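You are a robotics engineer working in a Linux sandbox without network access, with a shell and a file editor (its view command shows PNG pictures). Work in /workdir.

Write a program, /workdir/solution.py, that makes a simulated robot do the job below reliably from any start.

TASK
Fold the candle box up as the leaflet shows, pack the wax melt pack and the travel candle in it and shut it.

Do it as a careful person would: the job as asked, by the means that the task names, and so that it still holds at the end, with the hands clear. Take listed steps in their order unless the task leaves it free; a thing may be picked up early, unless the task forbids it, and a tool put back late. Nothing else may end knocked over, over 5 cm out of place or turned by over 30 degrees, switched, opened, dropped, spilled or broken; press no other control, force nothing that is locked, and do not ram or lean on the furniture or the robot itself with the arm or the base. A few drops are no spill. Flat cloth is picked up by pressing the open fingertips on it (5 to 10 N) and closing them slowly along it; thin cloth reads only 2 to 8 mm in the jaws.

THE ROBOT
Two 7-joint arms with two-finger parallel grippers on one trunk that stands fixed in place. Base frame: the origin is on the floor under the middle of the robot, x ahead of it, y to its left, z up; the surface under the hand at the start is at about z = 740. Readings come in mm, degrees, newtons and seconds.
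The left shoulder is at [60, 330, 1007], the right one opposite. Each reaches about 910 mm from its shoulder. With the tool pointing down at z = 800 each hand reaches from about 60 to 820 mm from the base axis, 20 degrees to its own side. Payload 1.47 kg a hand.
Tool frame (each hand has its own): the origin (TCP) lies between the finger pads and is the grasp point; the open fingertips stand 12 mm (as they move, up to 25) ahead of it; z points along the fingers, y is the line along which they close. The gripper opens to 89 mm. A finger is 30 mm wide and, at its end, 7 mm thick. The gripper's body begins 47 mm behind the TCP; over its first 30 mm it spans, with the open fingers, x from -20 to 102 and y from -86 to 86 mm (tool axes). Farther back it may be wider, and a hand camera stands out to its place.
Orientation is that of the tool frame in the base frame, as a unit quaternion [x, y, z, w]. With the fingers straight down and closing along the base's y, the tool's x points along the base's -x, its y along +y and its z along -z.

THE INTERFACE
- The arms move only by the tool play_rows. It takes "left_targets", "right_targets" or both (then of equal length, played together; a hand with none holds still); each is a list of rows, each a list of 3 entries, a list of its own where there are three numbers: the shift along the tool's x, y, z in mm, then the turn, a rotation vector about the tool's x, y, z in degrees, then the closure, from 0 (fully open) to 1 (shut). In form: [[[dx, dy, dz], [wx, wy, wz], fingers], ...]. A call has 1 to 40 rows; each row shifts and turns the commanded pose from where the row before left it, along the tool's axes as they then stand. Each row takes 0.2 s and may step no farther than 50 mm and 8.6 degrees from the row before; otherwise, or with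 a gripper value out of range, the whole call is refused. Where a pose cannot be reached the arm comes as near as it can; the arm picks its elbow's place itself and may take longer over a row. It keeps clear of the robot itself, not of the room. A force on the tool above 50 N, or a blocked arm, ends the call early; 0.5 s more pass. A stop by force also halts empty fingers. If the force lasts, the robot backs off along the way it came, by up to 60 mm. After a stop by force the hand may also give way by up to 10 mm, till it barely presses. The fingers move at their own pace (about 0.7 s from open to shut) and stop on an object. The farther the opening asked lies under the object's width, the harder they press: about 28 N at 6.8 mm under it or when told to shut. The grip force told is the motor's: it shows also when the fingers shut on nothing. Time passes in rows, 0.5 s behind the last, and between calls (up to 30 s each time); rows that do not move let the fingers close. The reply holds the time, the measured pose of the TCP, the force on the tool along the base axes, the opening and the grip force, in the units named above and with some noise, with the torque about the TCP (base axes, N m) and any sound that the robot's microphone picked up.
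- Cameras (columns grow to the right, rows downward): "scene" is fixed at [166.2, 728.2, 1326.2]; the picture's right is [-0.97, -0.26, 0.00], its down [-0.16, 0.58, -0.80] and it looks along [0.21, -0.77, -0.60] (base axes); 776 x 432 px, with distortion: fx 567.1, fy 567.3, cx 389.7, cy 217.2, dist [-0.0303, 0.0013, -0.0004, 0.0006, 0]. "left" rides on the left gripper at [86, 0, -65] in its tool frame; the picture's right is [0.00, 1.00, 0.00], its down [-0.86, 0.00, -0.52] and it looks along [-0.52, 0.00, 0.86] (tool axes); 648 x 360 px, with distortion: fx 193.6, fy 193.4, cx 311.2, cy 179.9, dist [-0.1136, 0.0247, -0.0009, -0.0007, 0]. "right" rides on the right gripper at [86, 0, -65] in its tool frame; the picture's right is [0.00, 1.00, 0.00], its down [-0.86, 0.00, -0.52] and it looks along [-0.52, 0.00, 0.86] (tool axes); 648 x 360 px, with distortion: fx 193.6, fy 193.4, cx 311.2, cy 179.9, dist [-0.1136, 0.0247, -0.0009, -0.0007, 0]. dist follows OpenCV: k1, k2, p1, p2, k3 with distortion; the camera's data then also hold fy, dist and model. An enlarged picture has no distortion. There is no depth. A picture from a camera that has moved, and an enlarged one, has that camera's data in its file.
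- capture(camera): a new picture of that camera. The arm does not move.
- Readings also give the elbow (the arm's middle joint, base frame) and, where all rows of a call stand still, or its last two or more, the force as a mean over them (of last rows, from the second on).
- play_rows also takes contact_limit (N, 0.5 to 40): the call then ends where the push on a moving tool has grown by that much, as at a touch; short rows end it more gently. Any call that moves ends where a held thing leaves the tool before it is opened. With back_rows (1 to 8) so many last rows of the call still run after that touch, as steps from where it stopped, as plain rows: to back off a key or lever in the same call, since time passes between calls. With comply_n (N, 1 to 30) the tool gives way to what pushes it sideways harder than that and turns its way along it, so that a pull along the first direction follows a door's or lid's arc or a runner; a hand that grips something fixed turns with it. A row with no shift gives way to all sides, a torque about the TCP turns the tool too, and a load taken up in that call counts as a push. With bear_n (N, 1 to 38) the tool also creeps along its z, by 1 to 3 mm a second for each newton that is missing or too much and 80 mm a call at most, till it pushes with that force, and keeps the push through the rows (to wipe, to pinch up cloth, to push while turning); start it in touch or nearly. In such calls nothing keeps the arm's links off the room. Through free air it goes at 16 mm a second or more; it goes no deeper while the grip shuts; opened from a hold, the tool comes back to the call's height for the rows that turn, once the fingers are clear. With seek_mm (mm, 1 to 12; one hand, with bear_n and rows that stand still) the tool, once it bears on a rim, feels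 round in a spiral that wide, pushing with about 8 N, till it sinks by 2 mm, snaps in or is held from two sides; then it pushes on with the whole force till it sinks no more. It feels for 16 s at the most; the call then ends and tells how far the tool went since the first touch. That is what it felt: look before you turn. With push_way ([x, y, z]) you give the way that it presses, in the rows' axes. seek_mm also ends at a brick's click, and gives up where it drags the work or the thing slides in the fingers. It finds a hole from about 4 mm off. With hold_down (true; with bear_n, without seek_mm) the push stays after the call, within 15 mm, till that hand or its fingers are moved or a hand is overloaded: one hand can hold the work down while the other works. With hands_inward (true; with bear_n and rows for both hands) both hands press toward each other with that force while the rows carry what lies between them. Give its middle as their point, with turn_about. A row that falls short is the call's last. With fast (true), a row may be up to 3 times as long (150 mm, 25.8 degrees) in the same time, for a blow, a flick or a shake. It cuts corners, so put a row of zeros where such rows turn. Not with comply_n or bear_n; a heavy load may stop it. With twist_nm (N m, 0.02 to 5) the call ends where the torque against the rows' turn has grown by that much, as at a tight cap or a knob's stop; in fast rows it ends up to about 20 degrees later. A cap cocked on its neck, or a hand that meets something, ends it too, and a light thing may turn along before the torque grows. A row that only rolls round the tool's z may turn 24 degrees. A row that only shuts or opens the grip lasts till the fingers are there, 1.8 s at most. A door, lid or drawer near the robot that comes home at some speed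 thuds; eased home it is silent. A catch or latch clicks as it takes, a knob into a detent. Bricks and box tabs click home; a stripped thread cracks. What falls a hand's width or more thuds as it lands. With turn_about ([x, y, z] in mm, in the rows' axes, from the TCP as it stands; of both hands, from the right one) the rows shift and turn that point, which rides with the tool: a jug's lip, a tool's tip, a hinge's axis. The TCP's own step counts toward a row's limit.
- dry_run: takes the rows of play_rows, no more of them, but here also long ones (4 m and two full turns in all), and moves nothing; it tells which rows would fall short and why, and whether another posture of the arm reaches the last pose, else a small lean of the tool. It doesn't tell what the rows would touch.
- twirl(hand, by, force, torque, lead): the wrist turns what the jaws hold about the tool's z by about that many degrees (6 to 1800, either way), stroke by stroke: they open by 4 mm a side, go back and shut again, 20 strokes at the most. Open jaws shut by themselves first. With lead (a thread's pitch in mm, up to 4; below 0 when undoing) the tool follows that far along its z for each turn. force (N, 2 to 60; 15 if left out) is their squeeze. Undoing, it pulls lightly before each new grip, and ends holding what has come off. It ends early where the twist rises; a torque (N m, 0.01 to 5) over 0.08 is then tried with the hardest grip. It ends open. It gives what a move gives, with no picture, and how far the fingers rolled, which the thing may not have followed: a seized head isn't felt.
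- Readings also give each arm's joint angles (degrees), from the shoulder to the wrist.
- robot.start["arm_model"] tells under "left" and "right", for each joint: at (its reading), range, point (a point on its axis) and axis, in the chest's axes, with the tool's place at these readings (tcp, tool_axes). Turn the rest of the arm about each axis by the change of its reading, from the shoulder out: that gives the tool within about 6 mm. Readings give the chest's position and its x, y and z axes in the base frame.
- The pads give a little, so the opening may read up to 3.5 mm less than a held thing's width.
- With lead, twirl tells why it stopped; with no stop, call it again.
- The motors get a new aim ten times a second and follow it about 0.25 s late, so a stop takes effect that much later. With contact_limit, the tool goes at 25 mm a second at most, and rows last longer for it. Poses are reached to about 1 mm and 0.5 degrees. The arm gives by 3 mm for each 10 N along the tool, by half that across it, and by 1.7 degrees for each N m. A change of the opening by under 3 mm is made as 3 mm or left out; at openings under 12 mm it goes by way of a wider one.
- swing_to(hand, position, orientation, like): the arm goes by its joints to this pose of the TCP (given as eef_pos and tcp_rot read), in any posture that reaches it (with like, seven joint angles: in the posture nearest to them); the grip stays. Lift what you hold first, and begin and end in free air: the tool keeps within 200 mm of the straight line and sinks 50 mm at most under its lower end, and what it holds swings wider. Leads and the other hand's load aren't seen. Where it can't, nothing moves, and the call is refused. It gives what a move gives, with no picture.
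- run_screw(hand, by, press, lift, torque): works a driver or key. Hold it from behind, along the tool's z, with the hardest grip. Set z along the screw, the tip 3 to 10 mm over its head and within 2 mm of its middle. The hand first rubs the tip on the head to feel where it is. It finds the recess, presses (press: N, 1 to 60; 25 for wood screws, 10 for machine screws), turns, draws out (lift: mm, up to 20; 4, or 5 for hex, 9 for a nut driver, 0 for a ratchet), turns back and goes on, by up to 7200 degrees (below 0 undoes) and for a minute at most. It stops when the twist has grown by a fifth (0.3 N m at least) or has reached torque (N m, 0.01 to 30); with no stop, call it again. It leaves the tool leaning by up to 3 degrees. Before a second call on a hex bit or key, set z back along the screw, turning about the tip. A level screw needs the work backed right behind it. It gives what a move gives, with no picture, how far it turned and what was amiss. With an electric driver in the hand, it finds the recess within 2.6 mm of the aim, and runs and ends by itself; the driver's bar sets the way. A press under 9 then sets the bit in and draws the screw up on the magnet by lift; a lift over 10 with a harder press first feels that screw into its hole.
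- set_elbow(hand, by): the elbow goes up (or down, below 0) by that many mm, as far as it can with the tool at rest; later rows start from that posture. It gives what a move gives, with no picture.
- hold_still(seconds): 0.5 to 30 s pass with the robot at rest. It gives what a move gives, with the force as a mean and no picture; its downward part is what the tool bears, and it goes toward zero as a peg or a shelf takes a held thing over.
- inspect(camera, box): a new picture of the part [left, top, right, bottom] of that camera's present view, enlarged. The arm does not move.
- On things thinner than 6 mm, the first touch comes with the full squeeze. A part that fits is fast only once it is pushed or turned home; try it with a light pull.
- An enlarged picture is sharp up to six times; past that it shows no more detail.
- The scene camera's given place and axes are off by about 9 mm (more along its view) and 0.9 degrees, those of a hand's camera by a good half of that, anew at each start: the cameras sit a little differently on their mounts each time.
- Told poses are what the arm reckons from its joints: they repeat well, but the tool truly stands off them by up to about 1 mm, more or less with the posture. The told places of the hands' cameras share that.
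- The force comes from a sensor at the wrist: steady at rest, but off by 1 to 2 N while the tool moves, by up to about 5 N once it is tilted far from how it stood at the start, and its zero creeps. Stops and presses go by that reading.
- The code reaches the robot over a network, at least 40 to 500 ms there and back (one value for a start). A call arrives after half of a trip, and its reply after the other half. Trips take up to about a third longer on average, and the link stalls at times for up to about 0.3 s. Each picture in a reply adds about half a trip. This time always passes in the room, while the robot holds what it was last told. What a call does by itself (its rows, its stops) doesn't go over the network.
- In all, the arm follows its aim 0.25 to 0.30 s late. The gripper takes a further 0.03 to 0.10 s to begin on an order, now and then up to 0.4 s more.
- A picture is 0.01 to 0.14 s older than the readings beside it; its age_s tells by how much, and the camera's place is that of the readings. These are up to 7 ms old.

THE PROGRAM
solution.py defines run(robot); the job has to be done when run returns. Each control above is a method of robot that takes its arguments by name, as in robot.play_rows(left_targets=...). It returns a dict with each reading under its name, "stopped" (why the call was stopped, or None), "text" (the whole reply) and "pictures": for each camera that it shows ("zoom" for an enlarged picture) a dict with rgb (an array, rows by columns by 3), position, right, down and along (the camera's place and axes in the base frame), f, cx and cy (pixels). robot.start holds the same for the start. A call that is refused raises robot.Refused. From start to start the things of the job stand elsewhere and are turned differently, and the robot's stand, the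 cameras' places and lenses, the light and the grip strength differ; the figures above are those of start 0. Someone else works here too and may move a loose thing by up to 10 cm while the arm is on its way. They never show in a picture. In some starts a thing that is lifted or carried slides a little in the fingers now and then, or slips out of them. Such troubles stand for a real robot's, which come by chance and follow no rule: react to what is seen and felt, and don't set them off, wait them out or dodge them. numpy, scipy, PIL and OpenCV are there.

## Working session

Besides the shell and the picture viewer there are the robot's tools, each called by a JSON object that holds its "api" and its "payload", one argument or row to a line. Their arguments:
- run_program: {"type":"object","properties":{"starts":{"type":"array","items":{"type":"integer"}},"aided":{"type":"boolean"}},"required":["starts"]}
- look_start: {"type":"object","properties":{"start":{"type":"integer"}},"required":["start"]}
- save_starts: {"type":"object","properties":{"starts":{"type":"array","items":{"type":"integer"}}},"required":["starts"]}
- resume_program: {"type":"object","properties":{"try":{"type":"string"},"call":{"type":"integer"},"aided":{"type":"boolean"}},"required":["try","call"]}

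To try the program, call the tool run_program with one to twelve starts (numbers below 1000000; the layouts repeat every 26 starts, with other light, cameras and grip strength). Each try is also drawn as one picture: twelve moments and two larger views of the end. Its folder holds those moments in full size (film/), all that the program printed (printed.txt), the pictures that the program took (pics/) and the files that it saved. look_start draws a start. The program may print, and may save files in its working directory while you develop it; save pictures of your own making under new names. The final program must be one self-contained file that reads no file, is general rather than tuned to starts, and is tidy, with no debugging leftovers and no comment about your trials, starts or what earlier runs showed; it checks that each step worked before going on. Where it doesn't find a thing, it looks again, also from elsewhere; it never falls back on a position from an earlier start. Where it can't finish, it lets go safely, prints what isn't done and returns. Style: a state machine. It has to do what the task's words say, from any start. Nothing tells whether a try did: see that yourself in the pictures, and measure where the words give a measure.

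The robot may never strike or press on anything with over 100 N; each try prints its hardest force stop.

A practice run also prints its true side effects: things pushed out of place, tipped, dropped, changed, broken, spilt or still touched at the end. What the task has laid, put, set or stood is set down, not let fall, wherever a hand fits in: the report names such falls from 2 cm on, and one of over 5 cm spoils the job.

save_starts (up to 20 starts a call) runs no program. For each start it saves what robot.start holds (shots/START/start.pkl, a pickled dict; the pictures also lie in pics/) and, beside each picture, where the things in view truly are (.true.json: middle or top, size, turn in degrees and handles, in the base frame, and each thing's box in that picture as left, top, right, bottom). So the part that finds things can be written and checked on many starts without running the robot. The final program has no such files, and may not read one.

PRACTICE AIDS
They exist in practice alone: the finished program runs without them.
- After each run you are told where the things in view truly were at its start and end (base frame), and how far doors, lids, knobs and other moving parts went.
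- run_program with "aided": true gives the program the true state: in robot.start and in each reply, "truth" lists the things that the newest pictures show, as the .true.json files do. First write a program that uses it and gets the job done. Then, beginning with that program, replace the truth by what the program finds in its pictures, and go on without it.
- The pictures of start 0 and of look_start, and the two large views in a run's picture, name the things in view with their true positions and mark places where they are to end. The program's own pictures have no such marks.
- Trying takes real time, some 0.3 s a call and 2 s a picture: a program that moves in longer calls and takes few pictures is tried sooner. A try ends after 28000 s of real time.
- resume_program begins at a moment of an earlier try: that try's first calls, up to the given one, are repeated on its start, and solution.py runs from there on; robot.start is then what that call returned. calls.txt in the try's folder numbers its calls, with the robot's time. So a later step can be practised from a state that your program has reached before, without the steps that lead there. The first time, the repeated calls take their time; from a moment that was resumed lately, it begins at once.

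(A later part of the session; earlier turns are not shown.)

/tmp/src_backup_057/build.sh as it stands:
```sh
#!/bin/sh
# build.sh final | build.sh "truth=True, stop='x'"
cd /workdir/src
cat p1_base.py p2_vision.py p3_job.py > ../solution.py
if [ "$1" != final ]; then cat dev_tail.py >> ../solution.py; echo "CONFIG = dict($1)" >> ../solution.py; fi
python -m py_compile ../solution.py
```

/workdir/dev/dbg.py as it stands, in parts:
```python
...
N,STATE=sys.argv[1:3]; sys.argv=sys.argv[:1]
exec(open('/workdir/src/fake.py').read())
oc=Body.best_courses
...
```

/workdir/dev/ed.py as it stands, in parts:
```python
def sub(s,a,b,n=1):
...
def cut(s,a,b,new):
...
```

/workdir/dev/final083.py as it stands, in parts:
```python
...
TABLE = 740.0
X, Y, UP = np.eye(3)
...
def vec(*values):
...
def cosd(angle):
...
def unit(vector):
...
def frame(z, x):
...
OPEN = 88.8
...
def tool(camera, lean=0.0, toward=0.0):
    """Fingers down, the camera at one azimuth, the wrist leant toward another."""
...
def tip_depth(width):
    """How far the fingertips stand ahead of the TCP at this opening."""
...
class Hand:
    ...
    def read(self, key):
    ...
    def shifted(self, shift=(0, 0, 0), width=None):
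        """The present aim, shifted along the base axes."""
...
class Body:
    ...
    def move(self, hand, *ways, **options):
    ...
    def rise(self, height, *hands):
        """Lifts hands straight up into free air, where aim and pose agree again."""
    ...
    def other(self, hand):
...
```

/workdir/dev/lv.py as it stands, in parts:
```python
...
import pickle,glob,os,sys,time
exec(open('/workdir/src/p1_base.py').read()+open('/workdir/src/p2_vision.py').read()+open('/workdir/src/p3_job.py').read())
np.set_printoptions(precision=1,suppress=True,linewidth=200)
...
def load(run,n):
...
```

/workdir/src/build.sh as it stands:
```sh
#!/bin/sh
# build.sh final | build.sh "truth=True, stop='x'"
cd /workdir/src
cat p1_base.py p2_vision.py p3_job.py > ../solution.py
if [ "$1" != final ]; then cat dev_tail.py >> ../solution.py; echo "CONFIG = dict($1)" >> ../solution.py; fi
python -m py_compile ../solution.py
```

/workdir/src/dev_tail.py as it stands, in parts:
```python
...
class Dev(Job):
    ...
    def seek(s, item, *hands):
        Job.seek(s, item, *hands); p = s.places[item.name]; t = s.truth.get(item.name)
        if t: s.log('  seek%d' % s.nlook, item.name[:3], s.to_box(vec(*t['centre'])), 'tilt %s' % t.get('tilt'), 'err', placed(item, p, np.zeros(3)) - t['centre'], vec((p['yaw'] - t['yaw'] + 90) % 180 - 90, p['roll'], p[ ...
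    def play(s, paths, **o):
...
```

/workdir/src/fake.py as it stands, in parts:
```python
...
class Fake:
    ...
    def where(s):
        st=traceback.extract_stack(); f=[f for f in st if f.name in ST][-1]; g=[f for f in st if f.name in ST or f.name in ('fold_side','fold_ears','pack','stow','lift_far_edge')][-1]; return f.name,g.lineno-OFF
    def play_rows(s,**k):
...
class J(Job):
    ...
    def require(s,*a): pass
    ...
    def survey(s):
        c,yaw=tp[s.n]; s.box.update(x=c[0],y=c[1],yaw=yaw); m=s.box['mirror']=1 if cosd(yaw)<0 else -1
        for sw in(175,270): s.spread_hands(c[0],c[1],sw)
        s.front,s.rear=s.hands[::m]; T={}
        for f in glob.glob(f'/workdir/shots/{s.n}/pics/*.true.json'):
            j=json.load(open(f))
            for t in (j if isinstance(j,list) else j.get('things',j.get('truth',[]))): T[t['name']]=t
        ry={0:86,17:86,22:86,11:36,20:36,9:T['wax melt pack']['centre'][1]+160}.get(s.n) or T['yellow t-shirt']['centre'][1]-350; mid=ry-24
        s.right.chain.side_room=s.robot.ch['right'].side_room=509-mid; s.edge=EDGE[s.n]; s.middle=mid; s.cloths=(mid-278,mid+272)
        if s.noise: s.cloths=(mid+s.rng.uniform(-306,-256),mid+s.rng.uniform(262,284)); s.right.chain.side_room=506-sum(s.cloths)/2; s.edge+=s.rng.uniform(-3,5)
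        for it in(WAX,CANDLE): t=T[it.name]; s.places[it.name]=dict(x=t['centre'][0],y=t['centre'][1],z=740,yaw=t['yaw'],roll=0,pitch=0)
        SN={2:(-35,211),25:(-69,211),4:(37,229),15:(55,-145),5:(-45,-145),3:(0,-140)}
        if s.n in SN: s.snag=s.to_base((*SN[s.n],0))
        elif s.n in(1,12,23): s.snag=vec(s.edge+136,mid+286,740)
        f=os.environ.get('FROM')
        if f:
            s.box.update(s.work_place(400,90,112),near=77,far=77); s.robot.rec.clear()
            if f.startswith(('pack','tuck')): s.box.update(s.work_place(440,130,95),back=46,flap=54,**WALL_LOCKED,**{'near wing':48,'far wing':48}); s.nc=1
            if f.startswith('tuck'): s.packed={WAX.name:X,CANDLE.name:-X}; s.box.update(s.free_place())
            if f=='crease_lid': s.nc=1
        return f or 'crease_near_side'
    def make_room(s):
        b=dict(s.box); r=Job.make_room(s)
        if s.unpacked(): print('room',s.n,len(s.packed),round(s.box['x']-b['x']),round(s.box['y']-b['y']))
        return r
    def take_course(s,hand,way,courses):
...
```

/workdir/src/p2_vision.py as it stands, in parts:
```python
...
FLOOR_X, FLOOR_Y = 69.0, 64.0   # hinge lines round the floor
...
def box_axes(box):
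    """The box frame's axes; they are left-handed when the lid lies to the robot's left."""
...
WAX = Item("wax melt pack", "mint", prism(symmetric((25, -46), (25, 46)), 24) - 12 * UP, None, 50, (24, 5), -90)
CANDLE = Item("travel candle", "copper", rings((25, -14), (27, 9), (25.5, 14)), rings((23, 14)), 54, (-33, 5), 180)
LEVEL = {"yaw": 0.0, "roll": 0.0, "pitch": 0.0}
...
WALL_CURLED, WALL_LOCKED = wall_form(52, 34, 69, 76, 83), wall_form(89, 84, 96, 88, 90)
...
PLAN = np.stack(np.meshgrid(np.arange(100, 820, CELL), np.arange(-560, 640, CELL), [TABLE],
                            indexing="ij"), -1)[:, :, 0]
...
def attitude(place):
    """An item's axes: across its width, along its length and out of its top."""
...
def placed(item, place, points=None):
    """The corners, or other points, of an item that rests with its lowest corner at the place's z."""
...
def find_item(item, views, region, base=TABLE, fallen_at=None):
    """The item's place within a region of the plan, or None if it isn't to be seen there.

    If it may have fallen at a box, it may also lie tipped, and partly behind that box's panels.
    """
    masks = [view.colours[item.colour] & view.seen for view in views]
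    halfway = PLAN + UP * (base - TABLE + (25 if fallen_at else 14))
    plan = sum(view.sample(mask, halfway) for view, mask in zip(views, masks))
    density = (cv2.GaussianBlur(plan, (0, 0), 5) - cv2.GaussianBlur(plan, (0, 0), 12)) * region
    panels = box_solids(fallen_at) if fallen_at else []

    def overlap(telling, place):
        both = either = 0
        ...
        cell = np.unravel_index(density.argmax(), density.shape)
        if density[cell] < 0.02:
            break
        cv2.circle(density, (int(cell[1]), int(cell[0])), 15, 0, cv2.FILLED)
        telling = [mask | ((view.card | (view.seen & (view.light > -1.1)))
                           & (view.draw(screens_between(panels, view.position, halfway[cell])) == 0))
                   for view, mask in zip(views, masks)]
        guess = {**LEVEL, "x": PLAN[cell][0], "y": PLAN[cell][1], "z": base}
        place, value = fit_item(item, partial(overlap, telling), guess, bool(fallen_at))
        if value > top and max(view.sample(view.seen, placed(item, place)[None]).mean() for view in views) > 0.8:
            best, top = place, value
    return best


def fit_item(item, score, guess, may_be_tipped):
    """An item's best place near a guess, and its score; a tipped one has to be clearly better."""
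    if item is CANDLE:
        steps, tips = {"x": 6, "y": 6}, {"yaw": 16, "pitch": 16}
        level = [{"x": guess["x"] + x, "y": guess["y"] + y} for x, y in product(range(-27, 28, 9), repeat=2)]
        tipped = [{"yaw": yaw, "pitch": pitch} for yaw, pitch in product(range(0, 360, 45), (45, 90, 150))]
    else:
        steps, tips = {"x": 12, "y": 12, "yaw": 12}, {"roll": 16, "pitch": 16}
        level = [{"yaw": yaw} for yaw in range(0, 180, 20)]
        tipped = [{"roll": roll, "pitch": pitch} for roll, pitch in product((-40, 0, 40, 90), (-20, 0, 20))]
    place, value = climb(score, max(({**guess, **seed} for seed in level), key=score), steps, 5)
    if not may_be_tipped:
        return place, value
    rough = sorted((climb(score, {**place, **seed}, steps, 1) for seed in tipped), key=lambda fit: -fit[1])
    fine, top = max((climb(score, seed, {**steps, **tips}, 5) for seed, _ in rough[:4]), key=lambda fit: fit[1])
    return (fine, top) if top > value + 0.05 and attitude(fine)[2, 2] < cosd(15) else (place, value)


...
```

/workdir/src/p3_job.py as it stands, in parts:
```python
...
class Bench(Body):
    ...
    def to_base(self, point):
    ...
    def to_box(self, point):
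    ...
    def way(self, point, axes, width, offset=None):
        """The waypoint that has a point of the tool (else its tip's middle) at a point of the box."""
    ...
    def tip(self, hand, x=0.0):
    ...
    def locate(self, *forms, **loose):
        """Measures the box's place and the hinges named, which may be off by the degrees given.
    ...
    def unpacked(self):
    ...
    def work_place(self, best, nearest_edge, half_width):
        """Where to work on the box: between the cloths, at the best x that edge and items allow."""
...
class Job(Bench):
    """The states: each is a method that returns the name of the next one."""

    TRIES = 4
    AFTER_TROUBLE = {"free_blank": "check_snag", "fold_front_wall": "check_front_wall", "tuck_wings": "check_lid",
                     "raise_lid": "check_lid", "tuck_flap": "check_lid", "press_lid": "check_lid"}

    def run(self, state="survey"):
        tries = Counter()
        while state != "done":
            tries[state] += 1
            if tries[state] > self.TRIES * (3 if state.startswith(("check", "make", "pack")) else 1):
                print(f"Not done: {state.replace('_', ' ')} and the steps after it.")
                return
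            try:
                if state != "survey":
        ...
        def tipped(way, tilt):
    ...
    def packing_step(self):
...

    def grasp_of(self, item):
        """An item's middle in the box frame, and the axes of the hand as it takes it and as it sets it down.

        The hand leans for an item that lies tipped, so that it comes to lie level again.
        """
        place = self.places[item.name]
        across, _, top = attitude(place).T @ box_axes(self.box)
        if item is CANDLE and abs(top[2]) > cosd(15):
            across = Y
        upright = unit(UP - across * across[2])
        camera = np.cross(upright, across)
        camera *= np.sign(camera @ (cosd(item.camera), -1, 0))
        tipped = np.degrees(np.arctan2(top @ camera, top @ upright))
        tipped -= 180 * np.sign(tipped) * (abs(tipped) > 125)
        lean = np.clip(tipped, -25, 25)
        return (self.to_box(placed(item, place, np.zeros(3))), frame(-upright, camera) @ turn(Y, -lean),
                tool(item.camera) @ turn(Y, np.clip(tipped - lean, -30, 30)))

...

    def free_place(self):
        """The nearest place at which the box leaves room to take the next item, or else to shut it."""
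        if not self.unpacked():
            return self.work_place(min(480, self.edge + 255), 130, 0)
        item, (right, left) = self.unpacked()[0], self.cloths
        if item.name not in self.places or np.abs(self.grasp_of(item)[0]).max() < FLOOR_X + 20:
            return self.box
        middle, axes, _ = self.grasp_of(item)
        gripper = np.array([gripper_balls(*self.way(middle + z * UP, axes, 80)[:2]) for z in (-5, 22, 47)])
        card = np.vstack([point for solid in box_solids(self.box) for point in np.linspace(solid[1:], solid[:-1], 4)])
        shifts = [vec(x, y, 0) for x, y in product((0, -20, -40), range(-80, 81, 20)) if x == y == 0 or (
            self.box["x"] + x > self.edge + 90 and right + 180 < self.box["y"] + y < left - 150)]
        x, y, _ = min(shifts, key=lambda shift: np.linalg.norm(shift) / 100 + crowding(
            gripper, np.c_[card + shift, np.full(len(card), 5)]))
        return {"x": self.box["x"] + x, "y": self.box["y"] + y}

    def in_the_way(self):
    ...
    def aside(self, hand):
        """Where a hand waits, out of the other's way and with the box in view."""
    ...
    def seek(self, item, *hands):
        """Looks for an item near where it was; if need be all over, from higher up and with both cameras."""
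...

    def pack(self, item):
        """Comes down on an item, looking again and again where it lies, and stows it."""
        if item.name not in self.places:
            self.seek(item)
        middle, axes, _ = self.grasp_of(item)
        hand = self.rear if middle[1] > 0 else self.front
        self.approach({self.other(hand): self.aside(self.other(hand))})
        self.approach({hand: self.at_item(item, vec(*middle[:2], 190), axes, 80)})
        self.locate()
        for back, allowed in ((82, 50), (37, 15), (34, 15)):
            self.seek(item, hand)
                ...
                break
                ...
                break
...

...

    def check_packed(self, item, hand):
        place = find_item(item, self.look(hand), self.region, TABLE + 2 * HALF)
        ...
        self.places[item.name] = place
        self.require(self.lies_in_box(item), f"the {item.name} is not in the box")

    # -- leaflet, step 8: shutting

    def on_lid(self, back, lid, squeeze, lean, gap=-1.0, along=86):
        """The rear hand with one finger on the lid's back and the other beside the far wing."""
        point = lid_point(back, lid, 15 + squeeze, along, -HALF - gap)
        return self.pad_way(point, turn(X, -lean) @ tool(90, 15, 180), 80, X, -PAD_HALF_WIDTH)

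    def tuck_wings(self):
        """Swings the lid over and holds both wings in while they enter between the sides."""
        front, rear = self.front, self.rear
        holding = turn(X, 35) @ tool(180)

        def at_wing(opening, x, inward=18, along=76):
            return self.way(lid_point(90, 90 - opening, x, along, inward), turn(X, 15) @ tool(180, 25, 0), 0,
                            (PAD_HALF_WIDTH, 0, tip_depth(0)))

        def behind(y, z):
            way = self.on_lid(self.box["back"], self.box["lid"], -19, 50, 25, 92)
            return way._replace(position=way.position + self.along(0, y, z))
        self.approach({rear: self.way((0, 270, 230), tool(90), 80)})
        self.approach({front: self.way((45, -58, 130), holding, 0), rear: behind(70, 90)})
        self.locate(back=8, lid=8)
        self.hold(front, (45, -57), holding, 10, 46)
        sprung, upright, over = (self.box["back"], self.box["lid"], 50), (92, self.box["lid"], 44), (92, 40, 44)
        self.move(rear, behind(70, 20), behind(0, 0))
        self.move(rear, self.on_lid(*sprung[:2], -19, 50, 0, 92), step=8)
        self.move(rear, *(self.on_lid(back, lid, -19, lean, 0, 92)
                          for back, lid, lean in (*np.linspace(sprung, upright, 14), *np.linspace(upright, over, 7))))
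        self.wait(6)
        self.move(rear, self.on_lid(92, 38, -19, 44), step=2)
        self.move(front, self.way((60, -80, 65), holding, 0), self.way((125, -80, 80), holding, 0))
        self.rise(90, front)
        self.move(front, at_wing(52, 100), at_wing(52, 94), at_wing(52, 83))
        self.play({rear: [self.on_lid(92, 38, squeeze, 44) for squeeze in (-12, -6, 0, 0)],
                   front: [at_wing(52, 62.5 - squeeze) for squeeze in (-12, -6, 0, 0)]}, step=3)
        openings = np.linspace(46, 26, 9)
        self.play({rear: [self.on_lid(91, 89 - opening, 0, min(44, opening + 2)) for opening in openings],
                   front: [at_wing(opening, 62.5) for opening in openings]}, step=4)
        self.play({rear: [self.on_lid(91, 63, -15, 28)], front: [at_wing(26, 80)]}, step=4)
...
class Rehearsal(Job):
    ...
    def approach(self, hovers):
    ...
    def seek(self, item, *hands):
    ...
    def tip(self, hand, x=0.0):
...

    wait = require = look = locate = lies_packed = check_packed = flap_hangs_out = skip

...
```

```bash
cd /workdir; cat dev/items.py | head -40; sed -e "s/if m\[4\]!='0' or m.*: jobs/jobs/" /tmp/t2.py > /tmp/t3.py; nproc; time python /tmp/t3.py
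```

```text
"item views of dev runs + unaided pictures"
import sys; sys.path.insert(0,'/workdir/dev')
from lv import *
import json
def unaided(run,*names):
    st=pickle.load(open('/workdir/shots/0/start.pkl','rb')); views=[]
    def pic(name):
        p=json.load(open(f'/workdir/runs/{run}/pics/{name}.json')); p['rgb']=cv2.imread(f'/workdir/runs/{run}/pics/{name}.png')[...,::-1]; return p
    for name in names:
        cam=name.split('_')[1]; c=Camera(pic('000_'+cam)); View(c,pic('000_'+cam),[])
        views.append(View(c,pic(name),[]))
    return views
def masks(v):
    im=np.clip(v.rgb*190,0,255).astype(np.uint8)[...,::-1].copy(); m=im.copy()//3
    m[v.card]=(40,80,120); m[v.bare]=(128,128,128); m[v.colours['mint']]=(0,255,0); m[v.colours['copper']]=(0,0,255); return im,m
def crop(v,p,ims,r=50,k=3):
    c=v.project(vec(*p)).round().astype(int); x=np.clip(c[0]-r,0,CANVAS[0]-2*r); y=np.clip(c[1]-r,0,CANVAS[1]-2*r)
    return [cv2.resize(i[y:y+2*r,x:x+2*r],None,fx=k,fy=k,interpolation=cv2.INTER_NEAREST) for i in ims]
2
0 35 wax t48 -> 48 az-2 err[ 1 -2 -3] | 0 39 wax t0 -> 0 az0 err[ 1 -3 -3]
0 42 tra t0 -> 0 az0 err[1 0 0] | 0 50 tra t0 -> 142 az102 err[  4   1 -15]
0 53 tra t0 -> 96 az-96 err[  1  16 -14] | 0 55 tra t0 -> 47 az60 err[  5  11 -13]
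0 60 tra t0 -> 45 az73 err[  7   8 -14] | 1 35 wax t44 -> 45 az-2 err[ 1 -1 -1]
1 39 wax t44 -> 44 az-4 err[ 1 -1 -1] | 1 42 wax t42 -> 42 az-3 err[ 0 -1 -1]
1 46 wax t0 -> 0 az0 err[ 1 -5 -3] | 1 49 tra t0 -> 0 az0 err[0 0 0]
1 54 tra t0 -> 41 az-60 err[  6   0 -14] | 1 56 tra t0 -> 92 az-96 err[  2  16 -14]
1 63 tra t0 -> 44 az-69 err[  2  -2 -14] | 10 35 wax t180 -> 0 az0 err[ 1 -2 -3]
10 41 tra t0 -> 0 az0 err[ 2 -2  0] | 10 49 tra t0 -> 0 az0 err[ 0 -4 -3]
11 34 wax t180 -> 0 az0 err[ 0 -2 -3] | 11 40 tra t0 -> 0 az0 err[ 0 -1  0]
11 45 tra t133 -> 122 az-17 err[ 0 -2 -2] | 11 47 tra t133 -> 128 az-2 err[ 1  0 -3]
11 51 tra t136 -> 126 az-4 err[ 1 -1 -2] | 11 55 tra t84 -> 92 az-170 err[ 2  2 -3]
11 59 tra t84 -> 104 az-176 err[-1 -1 -2] | 16 34 wax t180 -> 0 az0 err[ 0 -3 -3]
16 40 tra t0 -> 0 az0 err[-1  0  0] | 16 48 tra t84 -> 80 az9 err[-2 -3 -3]
16 53 tra t84 -> 88 az10 err[-1 -2 -4] | 16 57 tra t84 -> 81 az14 err[-2 -3 -3]
16 62 tra t84 -> 86 az17 err[-1 -6 -4] | 20 47 tra t84 -> 90 az179 err[-3  0  0]
20 49 tra t84 -> 90 az178 err[-3  0  0] | 20 52 tra t84 -> 90 az174 err[-4  0  0]
20 57 tra t84 -> 90 az180 err[-3  0  0] | 6 34 wax t180 -> 0 az0 err[ 0 -2 -3]
6 40 tra t0 -> 0 az0 err[-1 -1  0] | 6 48 tra t84 -> 82 az2 err[-2 -1 -4]
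6 52 tra t84 -> 78 az5 err[-3 -2 -2] | 6 56 tra t84 -> 90 az3 err[ 0  0 -3]
6 62 tra t151 -> 140 az14 err[ 1  0 -1] | 7 35 wax t90 -> 98 az-2 err[ 5 -2 -2]
8 34 wax t90 -> 84 az178 err[3 0 0] | 9 34 wax t180 -> 0 az0 err[-2 -4 -3]
9 40 tra t0 -> 0 az0 err[-1  0  0] | 9 45 tra t0 -> 0 az0 err[-2  5 -3]
9 47 tra t0 -> 0 az0 err[-1 -3 -3]
real	0m18.664s
user	0m33.693s
sys	0m1.190s
```

```bash
cd /workdir; cat dev/ed.py; cat dev/itemstats.py; cat dev/some.sh; cat dev/brief.sh
```

```text
def sub(s,a,b,n=1):
    assert s.count(a)>=1,a
    assert n!=1 or s.count(a)==1,('many',a)
    return s.replace(a,b)
def cut(s,a,b,new):
    i=s.index(a); j=s.index(b,i); return s[:i]+new+s[j:]
import sys; sys.path.insert(0,'/workdir/dev')
from items import *
rows=[]
for d in sorted(glob.glob('/workdir/runs/0[678]*_start*')):
    run=os.path.basename(d)
    if int(run[:3])<63: continue
    for f in sorted(glob.glob(d+'/look_*.pkl')):
        n=int(f[-7:-4])
        if n<14 and n not in(1,2): continue
        L=pickle.load(open(f,'rb'))
        if L['state'] not in('pack_candle','survey') or not L['true']: continue
        try: L=load(run,n)
        except Exception as e: continue
        t=L['truth'].get('travel candle')
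        if not t: continue
        place=dict(x=t['centre'][0],y=t['centre'][1],z=t['centre'][2]-14,yaw=0)
        if place['z']>750: continue
        for v in L['views']:
            r,g,b=np.log(v.rgb).transpose(2,0,1); ruddy,warm=r-g,g-b
            inner=v.draw([placed(CANDLE.shape,place)])>0; ring=inner&(v.draw([placed(CANDLE.label,place)])==0)&v.seen
            far=cv2.dilate(np.uint8(inner),np.ones((11,11)))==0
            card=(v.draw(box_solids(L['true']))>0)&far&v.seen&(ruddy>.05)&(g>-1.8)
            if ring.sum()<50 or card.sum()<300: continue
            rows.append((run,n,L['state'],place['z'],np.c_[ruddy[ring],warm[ring],g[ring]][::max(1,ring.sum()//400)],np.c_[ruddy[card],warm[card],g[card]][::max(1,card.sum()//1500)]))
pickle.dump(rows,open('/tmp/itemstats.pkl','wb')); print(len(rows))
# some.sh N... : fake runs in two halves, costs printed
cd /workdir; export OMP_NUM_THREADS=1 C=1; rm -f /tmp/fake/rec*.pkl
A=$(echo "$@" | tr ' ' '\n' | awk 'NR%2'); B=$(echo "$@" | tr ' ' '\n' | awk 'NR%2==0')
python src/fake.py $A > /tmp/f1.txt 2>&1 & python src/fake.py $B > /tmp/f2.txt 2>&1; wait; cat /tmp/f1.txt /tmp/f2.txt | grep -v "folded, packed\|^room" | sort -n; python dev/rep.py | cut -c1-300
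# brief.sh RUN : states, failures, ends
for d in /workdir/runs/$1_*; do echo "$(basename $d): $(grep -E '^==|FAILED|^end|Error|wall clock' $d/log.txt | sed -E 's/^== //; s/ t[0-9]+ real[0-9]+//; s/^end (real[0-9]+).*/\1/; s/fold_//; s/crease_/c_/; s/_side//' | tr '\n' ' ' | cut -c1-${2:-900})"; done
```

```bash
cd /workdir; mkdir -p dev/v084; cp src/*.py dev/v084/; cat > /tmp/e1.py <<'EOF'
exec(open('/workdir/dev/ed.py').read())
p='/workdir/src/p3_job.py'; s=open(p).read()
s=sub(s,'''    AFTER_TROUBLE = {"free_blank": "check_snag", "fold_front_wall": "check_front_wall", "tuck_wings": "check_lid",
                     "raise_lid": "check_lid", "tuck_flap": "check_lid", "press_lid": "check_lid"}
''','''    AFTER_TROUBLE = {"free_blank": "check_snag", "fold_front_wall": "check_front_wall",
                     **dict.fromkeys(("pack_wax", "pack_candle", "lay_item_down", "nudge_item"), "check_item"),
                     **dict.fromkeys(("tuck_wings", "raise_lid", "tuck_flap", "press_lid"), "check_lid")}
''')
s=cut(s,'    def grasp_of(self, item):','    def free_place(self):','''    def top_of(self, item):
        """Where in the box frame an item's top faces."""
        return attitude(self.places[item.name])[:, 2] @ box_axes(self.box)

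    def tilt_of(self, item):
        return np.degrees(np.arccos(min(abs(self.top_of(item)[2]), 1)))

    def corners_of(self, item):
        return np.array([self.to_box(corner) for corner in placed(item, self.places[item.name])])

    def grasp_of(self, item):
        """An item's middle in the box frame, and the axes of a hand that takes it from above."""
        place = self.places[item.name]
        across = attitude(place)[:, 0] @ box_axes(self.box) if item is WAX else Y
        camera = np.cross(UP, across if self.tilt_of(item) < self.LEANING else self.top_of(item))
        return (self.to_box(placed(item, place, np.zeros(3))),
                frame(-UP, camera if camera @ (cosd(item.camera), -1, 0) > 0 else -camera))

    def at_item(self, item, middle, axes, width, back=0):
        """The waypoint for holding an item with its middle at a point, or drawn back from there."""
        return self.way(middle, axes, width, (0, 0, tip_depth(item.width) - 5 + back))

    def lies_in_box(self, item):
        return np.all(np.abs(self.corners_of(item)).max(axis=0) < (FLOOR_X + 4, FLOOR_Y + 4, 37))

    def may_stay(self, item):
        """Whether an item that slipped into the box leaves room for the next, and can't well be taken again."""
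        middle, axes = self.grasp_of(item)
        across = self.corners_of(item)[:, 0]
        cramped = np.max(np.abs(middle) + (item.width / 2 + 15) * np.abs(axes[:, 1])) > FLOOR_X
        return (self.lies_in_box(item) and (item is CANDLE or min(-across.min(), across.max()) < 5)
                and (cramped or self.handled.count(item.name) > 1))

''')
s=sub(s,'''    TRIES = 4
''','''    TRIES = 4
    LEANING, ON_EDGE = 30, 62       # tilts of an item that has slipped out of the fingers
''')
s=sub(s,'middle, axes, _ = self.grasp_of(item)\n        gripper','middle, axes = self.grasp_of(item)\n        gripper')
s=cut(s,'    def pack(self, item):','    def check_packed(self','''    def hover_over(self, item, hand=None):
        """Takes a hand (else the nearer one) high over an item and the other one aside; returns the first."""
        if item.name not in self.places:
            self.seek(item)
        middle, axes = self.grasp_of(item)
        hand = hand or (self.rear if middle[1] > 0 else self.front)
        self.approach({self.other(hand): self.aside(self.other(hand))})
        self.approach({hand: self.at_item(item, vec(*middle[:2], 190), axes, 80)})
        self.locate()
        return hand

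    def pack(self, item):
        """Comes down on an item, looking again and again where it lies, and stows it."""
        hand = self.hover_over(item)
        middle, _ = self.grasp_of(item)
        for back, allowed in ((82, 50), (37, 15), (34, 15)):
            self.seek(item, hand)
            self.require(self.tilt_of(item) < self.LEANING, f"the {item.name} does not lie flat")
            before, (middle, axes) = middle, self.grasp_of(item)
            if self.in_the_way() or np.linalg.norm(middle - before) > allowed:
                break
            if back < 50 and self.may_stay(item):
                self.packed[item.name] = middle
                break
            wide = 80 if np.abs(middle).max() > FLOOR_X + 30 else item.width + 12
            self.move(hand, self.at_item(item, middle, axes, wide, back))
        else:
            self.stow(item, hand, wide)
        self.rise(200, hand)
        return "make_room" if self.in_the_way() else self.packing_step()

    def stow(self, item, hand, wide):
        """Takes an item and carries it, low over the table and round the raised lid, to its slot."""
        firm, slack = item.width - 4, item.width + 6
        middle, taking = self.grasp_of(item)
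        x, y = item.slot
        if any(other[0] * x > 0 for other in self.packed.values()):
            x = -x

        def carried(spot, axes=tool(item.camera), height=middle[2] + 48, width=firm):
            return self.at_item(item, vec(*spot, height), axes, width)

        def check_hold(trouble):
            self.require(abs(hand.width - item.width) < 2.5, f"the {item.name} {trouble}")
        self.move(hand, self.at_item(item, middle, taking, wide), contact_limit=8, step=5)
        self.handled.append(item.name)
        self.require(self.tip(hand)[2] < middle[2] + 7, f"a finger was stopped above the {item.name}")
        self.move(hand, *[self.at_item(item, middle, taking, firm)] * 4)
        self.move(hand, carried(middle[:2], taking), step=13)
        check_hold("is not in the fingers")
        start = hand.aim
        self.locate()
        route = [carried((x, y))]
        if middle[1] > 50:
            route[:0] = [carried((min(middle[0], -165), middle[1]), taking), carried((-155, 50)), carried((-110, y))]
        self.move(hand, *route)
        check_hold("slipped out")
        self.move(hand, carried((x, y), height=11), contact_limit=3, step=4)
        if self.tip(hand)[2] > 29:
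            self.move(hand, *route[::-1], start)
            self.require(False, f"the {item.name} did not reach the box's floor")
        self.move(hand, *[hand.shifted(width=slack)] * 3)
        self.move(hand, carried((x, y), height=75, width=slack), step=20)
        self.move(hand, carried((30, y), height=125, width=OPEN))
        self.check_packed(item, hand)
        self.packed[item.name] = self.grasp_of(item)[0]

''')
s=sub(s,'''f"the {item.name} is not in the box")

''','''f"the {item.name} is not in the box")

    def check_item(self):
        """Looks with both cameras where and how the next item lies, and names the step that is due."""
        item = self.unpacked()[0]
        self.hover_over(item)
        self.seek(item)
        if self.tilt_of(item) > self.ON_EDGE:
            return "lay_item_down"
        if self.in_the_way():
            return "make_room"
        return "nudge_item" if self.tilt_of(item) > self.LEANING else self.packing_step()

    def lay_item_down(self):
        """Takes an item that stands on edge by its faces, and tips it over before the box, top up."""
        item = self.unpacked()[0]
        hand = self.hover_over(item, self.front)
        (x, y, _), taking = self.grasp_of(item)
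        thickness, side = np.ptp(item.shape[:, 2]), np.sign(self.top_of(item) @ taking[:, 1])
        tipping = tool(-90, 40, 90 - 90 * side)

        def foot_at(point, axes=taking, width=thickness - 4):
            return self.way(point, axes, width, (0, 0, tip_depth(thickness) + 41))
        self.move(hand, foot_at((x, y, 25), width=56))
        self.move(hand, foot_at((x, y, 0), width=56), contact_limit=4, step=4)
        self.require(self.tip(hand)[2] < 47, f"a finger was stopped above the {item.name}")
        self.move(hand, *[foot_at((x, y, 0))] * 4)
        self.move(hand, foot_at((x, y, 48)), step=13)
        self.require(abs(hand.width - thickness) < 4, f"the {item.name} is not in the fingers")
        self.move(hand, foot_at((x, min(y, 0), 48)), foot_at((-25 * side, -140, 48), tool(-90)),
                  foot_at((-25 * side, -140, 24), tipping))
        self.move(hand, foot_at((-25 * side, -140, 0), tipping), contact_limit=3, step=3)
        self.move(hand, *[hand.shifted(width=56)] * 4)
        self.move(hand, hand.shifted(-35 * hand.axes[:, 2]), step=8)
        self.rise(150, hand)
        self.places[item.name].update(zip("xy", self.to_base((0, -140, 0))), **{**LEVEL, "yaw": self.box["yaw"]})
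        return "check_item"

    def nudge_item(self):
        """Pushes a leaning item away from what it leans on, so that it sinks flat."""
        item = self.unpacked()[0]
        hand = self.hover_over(item, self.front)
        (x, y, _), axes = self.grasp_of(item)
        top = self.top_of(item)

        def at(distance, height):
            return self.way(vec(x, y, height) + distance * unit(top[2] * top * (1, 1, 0)), axes, 0)
        self.move(hand, at(-35, 70))
        self.move(hand, at(-35, 43), at(10, 43), contact_limit=6, step=4)
        self.rise(150, hand)
        return "check_item"

''')
s=sub(s,'wait = require = look = locate = lies_packed = check_packed','wait = require = look = locate = may_stay = check_packed')
open(p,'w').write(s)
p='/workdir/src/p2_vision.py'; s=open(p).read()
s=sub(s,'''    If it may have fallen at a box, it may also lie tipped, and partly behind that box's panels.
''','''    If it may have fallen at a box, it may lie partly behind that box's panels; two views also tell if it is tipped.
''')
s=sub(s,'guess, bool(fallen_at))','guess, fallen_at and len(views) > 1)')
s=sub(s,'''        level = [{"x": guess["x"] + x, "y": guess["y"] + y} for x, y in product(range(-27, 28, 9), repeat=2)]
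''','''        level = [{"x": guess["x"] + x, "y": guess["y"] + y, "pitch": pitch}
                 for x, y in product(range(-27, 28, 9), repeat=2) for pitch in (0, 180)]
''')
s=sub(s,'attitude(fine)[2, 2] < cosd(15)','abs(attitude(fine)[2, 2]) < cosd(15)')
open(p,'w').write(s)
EOF
python /tmp/e1.py; awk 'length>120' src/p*.py; sh src/build.sh final; cat dev/lv.py | head -30; sed -n 1,40p dev/rep.py
```

```text
"load look pickles: from lv import *; L=load(run,n)"
import pickle,glob,os,sys,time
exec(open('/workdir/src/p1_base.py').read()+open('/workdir/src/p2_vision.py').read()+open('/workdir/src/p3_job.py').read())
np.set_printoptions(precision=1,suppress=True,linewidth=200)
_m={}
def model(run):
    if run not in _m: _m[run]=pickle.load(open(sorted(glob.glob(f'/workdir/runs/{run}/state_*.pkl'))[0],'rb'))['model']
    return _m[run]
def load(run,n):
    d=pickle.load(open(f'/workdir/runs/{run}/look_{n:03d}.pkl','rb')); d['views']=[]; d['box'].setdefault('pitch',0.)
    if d['true']: d['true'].setdefault('pitch',0.); d['true'].setdefault('mirror',1)
    for s in d['shots']:
        r=dict(s); r.update(model(run)); hands=[Hand(h,r) for h in('left','right')]
        c=Camera(s['picture']); c.error,c.white=d['cams'][s['camera']]; c.error=c.error.copy()
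        d['views'].append(View(c,s['picture'],hands[0].solids()+hands[1].solids()))
    return d
def show(view,solids=None,extra=None,crop=True,scale=1.6):
    im=np.clip(view.rgb*190,0,255).astype(np.uint8)[...,::-1].copy(); im[~view.seen]=(im[~view.seen]*.5).astype(np.uint8)+np.uint8([40,0,0])
    im=cv2.resize(im,None,fx=scale,fy=scale,interpolation=cv2.INTER_CUBIC)
    if solids is not None:
        rows=view.outline(solids)
        if len(rows):
            px=view.trace(np.vstack(solids),rows); off,tell=view.edges(px,rows[:,3:],3)
            for p,o,t in zip(px,off,tell): cv2.circle(im,tuple(((p+.5)*scale-.5).round().astype(int)),1,(0,200,0) if t and abs(o)<1.8 else (0,0,255) if t else (255,128,0),-1)
    for s in extra or []: cv2.polylines(im,[cv2.convexHull(((view.project(s)+.5)*scale).astype(np.int32))],True,(255,0,255),1)
    if crop and solids is not None:
        c=np.clip(view.project(np.vstack(solids)),0,CANVAS); c=(c.min(0)+c.max(0))/2*scale; w,h=640,440
        x=int(np.clip(c[0]-w/2,0,im.shape[1]-w)); y=int(np.clip(c[1]-h/2,0,im.shape[0]-h)); im=im[y:y+h,x:x+w]
    return im
def sheet(ims,cols=2,name='/tmp/sheet.png'):
"report on fake records: worst cases per state"
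import sys,pickle,glob; sys.path.insert(0,'/workdir/dev')
exec(open('/workdir/src/p1_base.py').read())
src=open('/workdir/dev/armfit.py').read(); exec(src[src.index('def parts'):src.index('def gap')])
from multiprocessing import Pool
np.set_printoptions(precision=0,suppress=True,linewidth=200)
def gap(a,b,skip=None):
    G=np.linalg.norm(a[:,None,:3]-b[None,:,:3],axis=2)-a[:,None,3]-b[None,:,3]+1000*((a[:,None,4]==8)&(b[None,:,4]==8))
    i,j=np.unravel_index(G.argmin(),G.shape); return G[i,j],N[int(a[i,4])][:4],N[int(b[j,4])][:4]
def one(f):
    d=pickle.load(open(f,'rb')); n=int(f.split('rec')[1][:-4]); st=pickle.load(open(f'/workdir/shots/{n%26}/start.pkl','rb')); ch=[Chain(st,h) for h in('left','right')]; out={}
    def put(*k,v,x): out[k]=min(out.get(k,(1e9,)),(round(float(v)),n,x))
    last=[None,None]; S=[None,None]
    for i,(state,line,ql,qr,wl,wr) in enumerate(d['rec']):
        if i%2 and i+1<len(d['rec']) and d['rec'][i+1][1]==line: continue
        for k,(q,w) in enumerate(((ql,wl),(qr,wr))):
            if last[k] is not None and np.array_equal(last[k],q): continue
            last[k]=q; F=ch[k].forward(q); S[k]=parts(F,1-2*k); m=np.minimum(q-ch[k].low,ch[k].high-q); t='LR'[k]
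            if line>0:
                put(state,'lim',v=m.min(),x=f'{t}{m.argmin()+1}:{line}'); put(state,'j4',v=180-q[3],x=f'{t}:{line}')
                own=np.vstack([S[k][S[k][:,4]<=1],[(*(F[2][1]-z*UP),60,0) for z in(0,80,160,240)]]); g=gap(own,S[k][S[k][:,4]>=5]); put(state,'self',v=g[0],x=f'{t}{g[2]}:{line}')
            put(state,'mast',v=(np.linalg.norm(S[k][:,:2]-MAST,axis=1)-S[k][:,3]).min()-25,x=f'{t}:{line}')
            if k: pp,RR,P,A=F; put(state,'wall',v=551-d['middle']-(max(-P[3,1]+85*abs(A[3,1]),-P[5,1]+15,-(pp-280*RR[:,2])[1])+55),x=f':{line}')
        g=gap(*S); put(state,'gap' if line>0 else 'swinggap',v=g[0],x=f'{g[1]}-{g[2]}:{line}')
    return out,d,n
if __name__=='__main__':
    R=Pool(2).map(one,sorted(glob.glob('/tmp/fake/rec*.pkl'))); T={}
    for out,d,n in R:
        for k,v in out.items(): T.setdefault(k,[]).append(v)
    LIM=dict(mast=18,lim=12,j4=10,wall=20,gap=22,swinggap=0,self=30)
    for k,v in T.items():
        v=sorted(v); b=[x for x in v if x[0]<LIM[k[1]]]
        if b: print(k[0],k[1],len(b),' '.join('%d#%d(%s)'%x for x in b[:5]))
    print('COSTS',' '.join('%d#%d(%s %s)'%(c,n,st,h) for c,n,st,h in sorted([(c[2],n,c[0],c[1]) for o,d,n in R for c in d['costs'] if c[2]>60])[::-1][:12]))
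    for o,d,n in R:
        if d['bad']: print('UNREACHABLE',n,sorted(set(d['bad'])))
    print(len(R),'t',np.mean([d['t'] for o,d,n in R]),'swings',np.mean([len(d['sw']) for o,d,n in R]))
```

```bash
cd /workdir; cat > /tmp/t4.py <<'EOF'
import sys,re; sys.path.insert(0,'/workdir/dev')
from items import *
from multiprocessing import Pool
def one(a):
    run,n=a
    try: L=load(run,n)
    except Exception as e: return None
    t=L['truth'].get('travel candle')
    if not t or not L['true'] or t['centre'][2]>759 or 20<t.get('tilt',0)<160: return None
    region=np.hypot(PLAN[...,0]-t['centre'][0],PLAN[...,1]-t['centre'][1])<140
    p=find_item(CANDLE,L['views'],region,TABLE+(2.6 if t['centre'][2]>755.5 else 0))
    if p is None: return (run,n,len(L['views']),t.get('tilt',0),None,None)
    return (run,n,len(L['views']),t.get('tilt',0),p['pitch'],round(np.hypot(p['x']-t['centre'][0],p['y']-t['centre'][1]),1))
jobs=[]
for d in sorted(glob.glob('/workdir/runs/08[0-4]_*'))+sorted(glob.glob('/workdir/runs/07[5-9]_*')):
    for f in sorted(glob.glob(d+'/look_*.pkl')):
        n=int(f[-7:-4])
        if n<20: continue
        L=pickle.load(open(f,'rb'))
        if L['state']=='pack_candle' and len(L['shots'])==1: jobs.append((os.path.basename(d),n))
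if __name__=='__main__':
    R=[r for r in Pool(2).map(one,jobs[::2]) if r]
    print(len(R),'none',[r[:4] for r in R if r[4] is None]); print('180',[r for r in R if r[4]==180]); e=[r[5] for r in R if r[4]==0]; print(np.percentile(e,[50,90,100]))
EOF
time python /tmp/t4.py
```

```text
51 none [('082_start333', 32, 1, 0)]
180 []
[ 1.4  2.4 10.1]
real	0m4.309s
user	0m5.394s
sys	0m1.063s
```

```bash
cd /workdir; python - <<'EOF'
exec(open('/workdir/dev/ed.py').read())
p='/workdir/src/fake.py'; s=open(p).read()
s=sub(s,"            if f=='crease_lid': s.nc=1\n","""            if f=='crease_lid': s.nc=1
            if f in('lay_item_down','nudge_item'):
                s.box.update(s.work_place(440,130,95),back=46,flap=54,**WALL_LOCKED,**{'near wing':48,'far wing':48}); s.packed={WAX.name:X}
                x=s.rng.choice([-35,-102]); q=s.to_base((x,5,0)); yaw=s.box['yaw']+90*s.rng.choice([-1,1])+s.rng.normal(0,15)
                s.places[CANDLE.name].update(x=q[0],y=q[1],yaw=yaw,pitch=90 if f[0]=='l' else 45); print('case',s.n,x,s.top_of(CANDLE)*10)
""")
s=sub(s,"'lift_far_edge')][-1]; return","'lift_far_edge')][-1]; return")
open(p,'w').write(s)
p='/workdir/src/dev_tail.py'; s=open(p).read()
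s=sub(s,"'tilt %s' % t.get('tilt'), 'err'","'tilt %s/%.0f' % (t.get('tilt'), s.tilt_of(item)), 'err'")
open(p,'w').write(s)
EOF
FROM=lay_item_down STOP=tuck_wings sh dev/some.sh 0 1 6 7 8 9 10 11 13 16 20 17 19 22 24 46 2>&1 | cut -c1-220
```

```text
0 liR6* liL0 ccR0 ccL0 ppR0 ppL3 mmR0 mmL1
case 0 -102 [10. -0.  0.]
case 1 -35 [10.  2.  0.]
case 10 -102 [10. -2.  0.]
case 11 -35 [-9. -3.  0.]
case 13 -102 [ 7. -7.  0.]
case 16 -102 [10.  2.  0.]
case 17 -102 [10.  1.  0.]
case 19 -102 [-10.  -3.   0.]
case 20 -102 [10. -3.  0.]
case 20 -35 [-10.  -3.   0.]
case 22 -102 [-10.   3.   0.]
case 24 -35 [-10.  -1.   0.]
case 6 -35 [9. 4. 0.]
case 7 -102 [10.  1.  0.]
case 8 -102 [-9.  3.  0.]
case 9 -35 [10.  1.  0.]
1 liR6* liL0 ccR0 ccL0 ppR0 ppL3 mmR0 mmL0
6 liR0 liL4 ccR3 ccL1 ppR0 ppL0 mmR0 mmL0
7 liR7* liL6* ccR0 ccL0 ppR0 ppL4 mmR0 mmL2
8 liR0 liL40* ccR16 ccL10 ppR8 ppL15* mmR2 mmL2
9 liR5* liL0 ccR0 ccL0 ppR0 ppL1 mmR0 mmL0
10 liR7* liL6* ccR0 ccL0 ppR0 ppL4 mmR0 mmL3
11 liR6* liL65* ccR48 ccL17 ppR1 ppL10* mmR1 mmL2
13 liR6* liL0 ccR0 ccL0 ppR0 ppL5 mmR0 mmL2
16 liR0 liL15* ccR5 ccL1 ppR0 ppL0
17 liR1 liL6 ccR6 ccL2 ppR0 ppL2
19 liR12 liL113* ccR20 ccL40* ppR13 ppL16 mmR13 mmL14
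20 liL0 liR2 ccL2 ccR0 ppL0 ppR1 mmL0 mmR0
22 liR9* liL36* ccR141 ccL47 ppR0 ppL6* mmR0 mmL1
24 liR0 liL30* ccR533 ccL179 ppR6 ppL10*
46 liL0 liR41* ccL32 ccR10 ppL1 ppR11* mmL1 mmR3
lay_item_down lim 4 -76#24(L7:850) -74#22(L7:850) 1#19(L4:852) 7#11(L4:852)
lay_item_down j4 2 0#19(L:852) 6#11(L:852)
lay_item_down self 1 9#19(Llink:852)
check_item lim 2 10#11(L1:824) 11#22(L4:824)
COSTS 18785#6(survey R) 6306#8(survey R) 1299#11(survey R) 832#46(survey R) 832#20(survey R) 532#24(check_item R) 252#9(survey R) 179#24(check_item L) 178#9(survey L) 141#22(check_item R) 113#19(lay_item_down L) 83#6(sur
16 t 85.30000000000001 swings 1.75
```

```bash
cd /workdir; python - <<'EOF'
exec(open('/workdir/dev/ed.py').read())
p='/workdir/src/p3_job.py'; s=open(p).read()
s=sub(s,'''        thickness, side = np.ptp(item.shape[:, 2]), np.sign(self.top_of(item) @ taking[:, 1])
        tipping = tool(-90, 40, 90 - 90 * side)
''','''        thickness = np.ptp(item.shape[:, 2])
        camera = 0 if item is CANDLE and self.top_of(item) @ taking[:, 1] < 0 else 180
''')
s=sub(s,'''        self.move(hand, foot_at((x, min(y, 0), 48)), foot_at((-25 * side, -140, 48), tool(-90)),
                  foot_at((-25 * side, -140, 24), tipping))
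        self.move(hand, foot_at((-25 * side, -140, 0), tipping), contact_limit=3, step=3)
''','''        self.move(hand, foot_at((x, min(y, 0), 48)), foot_at((0, -115, 48), tool(-90)),
                  foot_at((0, -115, 24), tool(camera)), foot_at((0, -115, 24), tool(camera, 38, -90)))
        self.move(hand, foot_at((0, -115, 0), tool(camera, 38, -90)), contact_limit=3, step=3)
''')
s=sub(s,'''        self.places[item.name].update(zip("xy", self.to_base((0, -140, 0))), **{**LEVEL, "yaw": self.box["yaw"]})
''','''        self.places[item.name] = {**LEVEL, **dict(zip("xyz", self.to_base((0, -140, 0))))}
''')
open(p,'w').write(s)
EOF
FROM=lay_item_down STOP=tuck_wings sh dev/some.sh 0 1 6 7 8 9 10 11 13 16 20 17 19 22 24 46 2>&1 | grep -v ^case | cut -c1-220
```

```text
0 liR6* liL28* ccR0 ccL6* ppR0 ppL8* mmR0 mmL1
1 liR6* liL32* ccR0 ccL6* ppR0 ppL7* mmR0 mmL3
6 liR0 liL97* ccR11 ccL13* ppR0 ppL4 mmR2 mmL2
7 liR7* liL30* ccR118 ccL83* ppR0 ppL7* mmR0 mmL1
8 liR0 liL2 ccR0 ccL0 ppR0 ppL1 mmR0 mmL0
9 liR5* liL44* ccR1 ccL6* ppR0 ppL5 mmR3 mmL5
10 liR7* liL37* ccR3 ccL8* ppR0 ppL8* mmR1 mmL2
11 liR6* liL1 ccR0 ccL0 ppR0 ppL1 mmR0 mmL0
13 liR6* liL29* ccR0 ccL6* ppR0 ppL7* mmR0 mmL2
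16 liR0 liL48* ccR30 ccL23* ppR0 ppL0
17 liR1 liL30* ccR20 ccL28* ppR0 ppL1
19 liR12 liL19* ccR13 ccL13 ppR13 ppL17 mmR13 mmL16
20 liL0 liR880 ccL76 ccR45* ppL0 ppR1 mmL0 mmR0
22 liR9* liL8* ccR0 ccL0 ppR0 ppL1 mmR0 mmL1
24 liR0 liL0 ccR0 ccL0 ppR0 ppL0
46 liL0 liR6* ccL0 ccR0 ppL0 ppR0 mmL0 mmR0
lay_item_down lim 4 -30#7(L7:848) -28#20(R7:848) -2#6(L7:848) 11#1(L7:848)
check_item lim 2 -4#7(L7:824) 10#20(R7:824)
check_item wall 1 12#20(:824)
COSTS 18785#6(survey R) 6306#8(survey R) 1299#11(survey R) 880#20(lay_item_down R) 832#46(survey R) 832#20(survey R) 252#9(survey R) 178#9(survey L) 117#7(check_item R) 97#6(lay_item_down L) 83#7(check_item L) 83#6(surve
16 t 91.78750000000002 swings 2.5
```

```bash
cd /workdir; python - <<'EOF'
exec(open('/workdir/dev/ed.py').read())
p='/workdir/src/p3_job.py'; s=open(p).read()
s=sub(s,'''        thickness = np.ptp(item.shape[:, 2])
        camera = 0 if item is CANDLE and self.top_of(item) @ taking[:, 1] < 0 else 180
''','''        thickness, tipping = np.ptp(item.shape[:, 2]), tool(180, 38, -90)
''')
s=sub(s,'''        self.move(hand, foot_at((x, min(y, 0), 48)), foot_at((0, -115, 48), tool(-90)),
                  foot_at((0, -115, 24), tool(camera)), foot_at((0, -115, 24), tool(camera, 38, -90)))
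        self.move(hand, foot_at((0, -115, 0), tool(camera, 38, -90)), contact_limit=3, step=3)
''','''        self.move(hand, foot_at((x, min(y, 0), 48)), foot_at((0, -115, 48), tool(180)), foot_at((0, -115, 24), tipping))
        self.move(hand, foot_at((0, -115, 0), tipping), contact_limit=3, step=3)
''')
s=sub(s,'''        across = attitude(place)[:, 0] @ box_axes(self.box) if item is WAX else Y
        camera = np.cross(UP, across if self.tilt_of(item) < self.LEANING else self.top_of(item))
        return (self.to_box(placed(item, place, np.zeros(3))),
                frame(-UP, camera if camera @ (cosd(item.camera), -1, 0) > 0 else -camera))
''','''        across = attitude(place)[:, 0] @ box_axes(self.box) if item is WAX else Y
        camera = np.cross(UP, across if self.tilt_of(item) < self.LEANING else self.top_of(item))
        if camera[1] > 0 and (item is WAX or self.tilt_of(item) < self.ON_EDGE):
            camera = -camera
        return self.to_box(placed(item, place, np.zeros(3))), frame(-UP, camera)
''')
open(p,'w').write(s)
EOF
FROM=lay_item_down STOP=tuck_wings sh dev/some.sh 0 1 6 7 8 9 10 11 13 16 20 17 19 22 24 46 2>&1 | grep -v ^case | cut -c1-220;  FROM=nudge_item STOP=tuck_wings sh dev/some.sh 0 1 6 11 20 19 2>&1 | grep -v ^case | cut -c1-220
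```

```text
0 liR6* liL6* ccR0 ccL0 ppR0 ppL5 mmR0 mmL5
1 liR6* liL7 ccR2 ccL1 ppR0 ppL3 mmR0 mmL0
6 liR0 liL0 ccR0 ccL0 ppR0 ppL0 mmR0 mmL0
7 liR7* liL5 ccR0 ccL0 ppR0 ppL7* mmR0 mmL2
8 liR0 liL2 ccR0 ccL0 ppR0 ppL1 mmR0 mmL0
9 liR5* liL1 ccR0 ccL0 ppR0 ppL1 mmR0 mmL0
10 liR7* liL7* ccR0 ccL0 ppR0 ppL3 mmR0 mmL2
11 liR6* liL0 ccR0 ccL0 ppR0 ppL1 mmR0 mmL0
13 liR6* liL6* ccR0 ccL0 ppR0 ppL10 mmR0 mmL6*
16 liR0 liL11* ccR0 ccL0 ppR0 ppL0
17 liR1 liL2 ccR1 ccL1 ppR0 ppL1
19 liR12 liL19* ccR13 ccL13 ppR13 ppL19 mmR13 mmL19
20 liL0 liR6* ccL0 ccR0 ppL0 ppR0 mmL0 mmR0
22 liR9* liL8* ccR0 ccL0 ppR0 ppL1 mmR0 mmL0
24 liR0 liL0 ccR0 ccL0 ppR0 ppL0
46 liL0 liR5* ccL0 ccR0 ppL0 ppR0 mmL0 mmR0
COSTS 18785#6(survey R) 6306#8(survey R) 1299#11(survey R) 832#46(survey R) 832#20(survey R) 252#9(survey R) 178#9(survey L) 83#6(survey R) 80#9(survey R)
16 t 83.76250000000002 swings 1.4375
0 nnR6* nnL0 ccL0 ccR3 mmR0 mmL0 ppL0 ppR2 mmR6* mmL1
Not done: nudge item and the steps after it.
Not done: nudge item and the steps after it.
Not done: nudge item and the steps after it.
1 nnR6* nnL0 ccL0 ccR3 nnR0 nnL0 ccL0 ccR3
6 nnR0 nnL2 ccL1 ccR0 nnR0 nnL3 ccL1 ccR0
11 nnR6* nnL0 ccL0 ccR0 nnR0 nnL0 ccL0 ccR0
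19 nnR12 nnL13 ccL13 ccR3 mmR6* mmL1 ppL0 ppR0 mmR6* mmL1
20 nnL0 nnR1 ccR6* ccL1 mmL0 mmR0 ppR0 ppL1 mmL0 mmR0
COSTS 18785#6(survey R) 1299#11(survey R) 832#20(survey R) 83#6(survey R)
6 t 80.86666666666669 swings 1.3333333333333333
```

```bash
cd /workdir; awk 'length>120' src/p*.py; grep -n "corners_of\|lies_packed" src/*.py | cut -c1-120; sh dev/some.sh 13 20 | cut -c1-250; sh src/build.sh "truth=False, tries=3, drops=((-85,-40),(-85,-45))"
```

```text
src/p3_job.py:663:    def corners_of(self, item):
src/p3_job.py:680:        return np.all(np.abs(self.corners_of(item)).max(axis=0) < (FLOOR_X + 4, FLOOR_Y + 4, 37))
src/p3_job.py:685:        across = self.corners_of(item)[:, 0]
13 cnL5 cnR23* fnL28 fnR31* cfL16* cfR10* ffL3 ffR3 ffR17* ffL11 fbL9 fbR9 ffL41* ffR39* ffR31 cfL7* cfR11 cfL8 ccR14* ccL10* ccR6 ccR15 mmR0 mmL3 ppL0 ppR0 ppR6* ppL1 mmR0 mmL2 ttR0 ttR40* ttL34* ccR4 ccL4 rrR23* rrL13* ccR2 ccL1 ttR7 ttL7 ccR2 ccL1
20 cnL20 cnR23* fnL13 fnR13 cfL0 cfR28* cfL13* ffR13 ffL14 ffL22* ffR14* fbR5 fbL5 ffR27* ffL21* ffL37 cfR5* cfL5 cfR1 ccL0 ccR7* ccL2 ccL7 ppL2 ppR10 mmL2 mmR1 ppR0 ppL6 mmL3 mmR3 ttL4 ttL16 ttR15* ccL2 ccR2 rrL10 rrR10* ccL1 ccR1 ttL3 ttR3 ccL2 ccR
fold_front_wall gap 1 19#20(grip-link:536)
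COSTS 832#20(survey R)
2 t 692.8000000000005 swings 13.0
```

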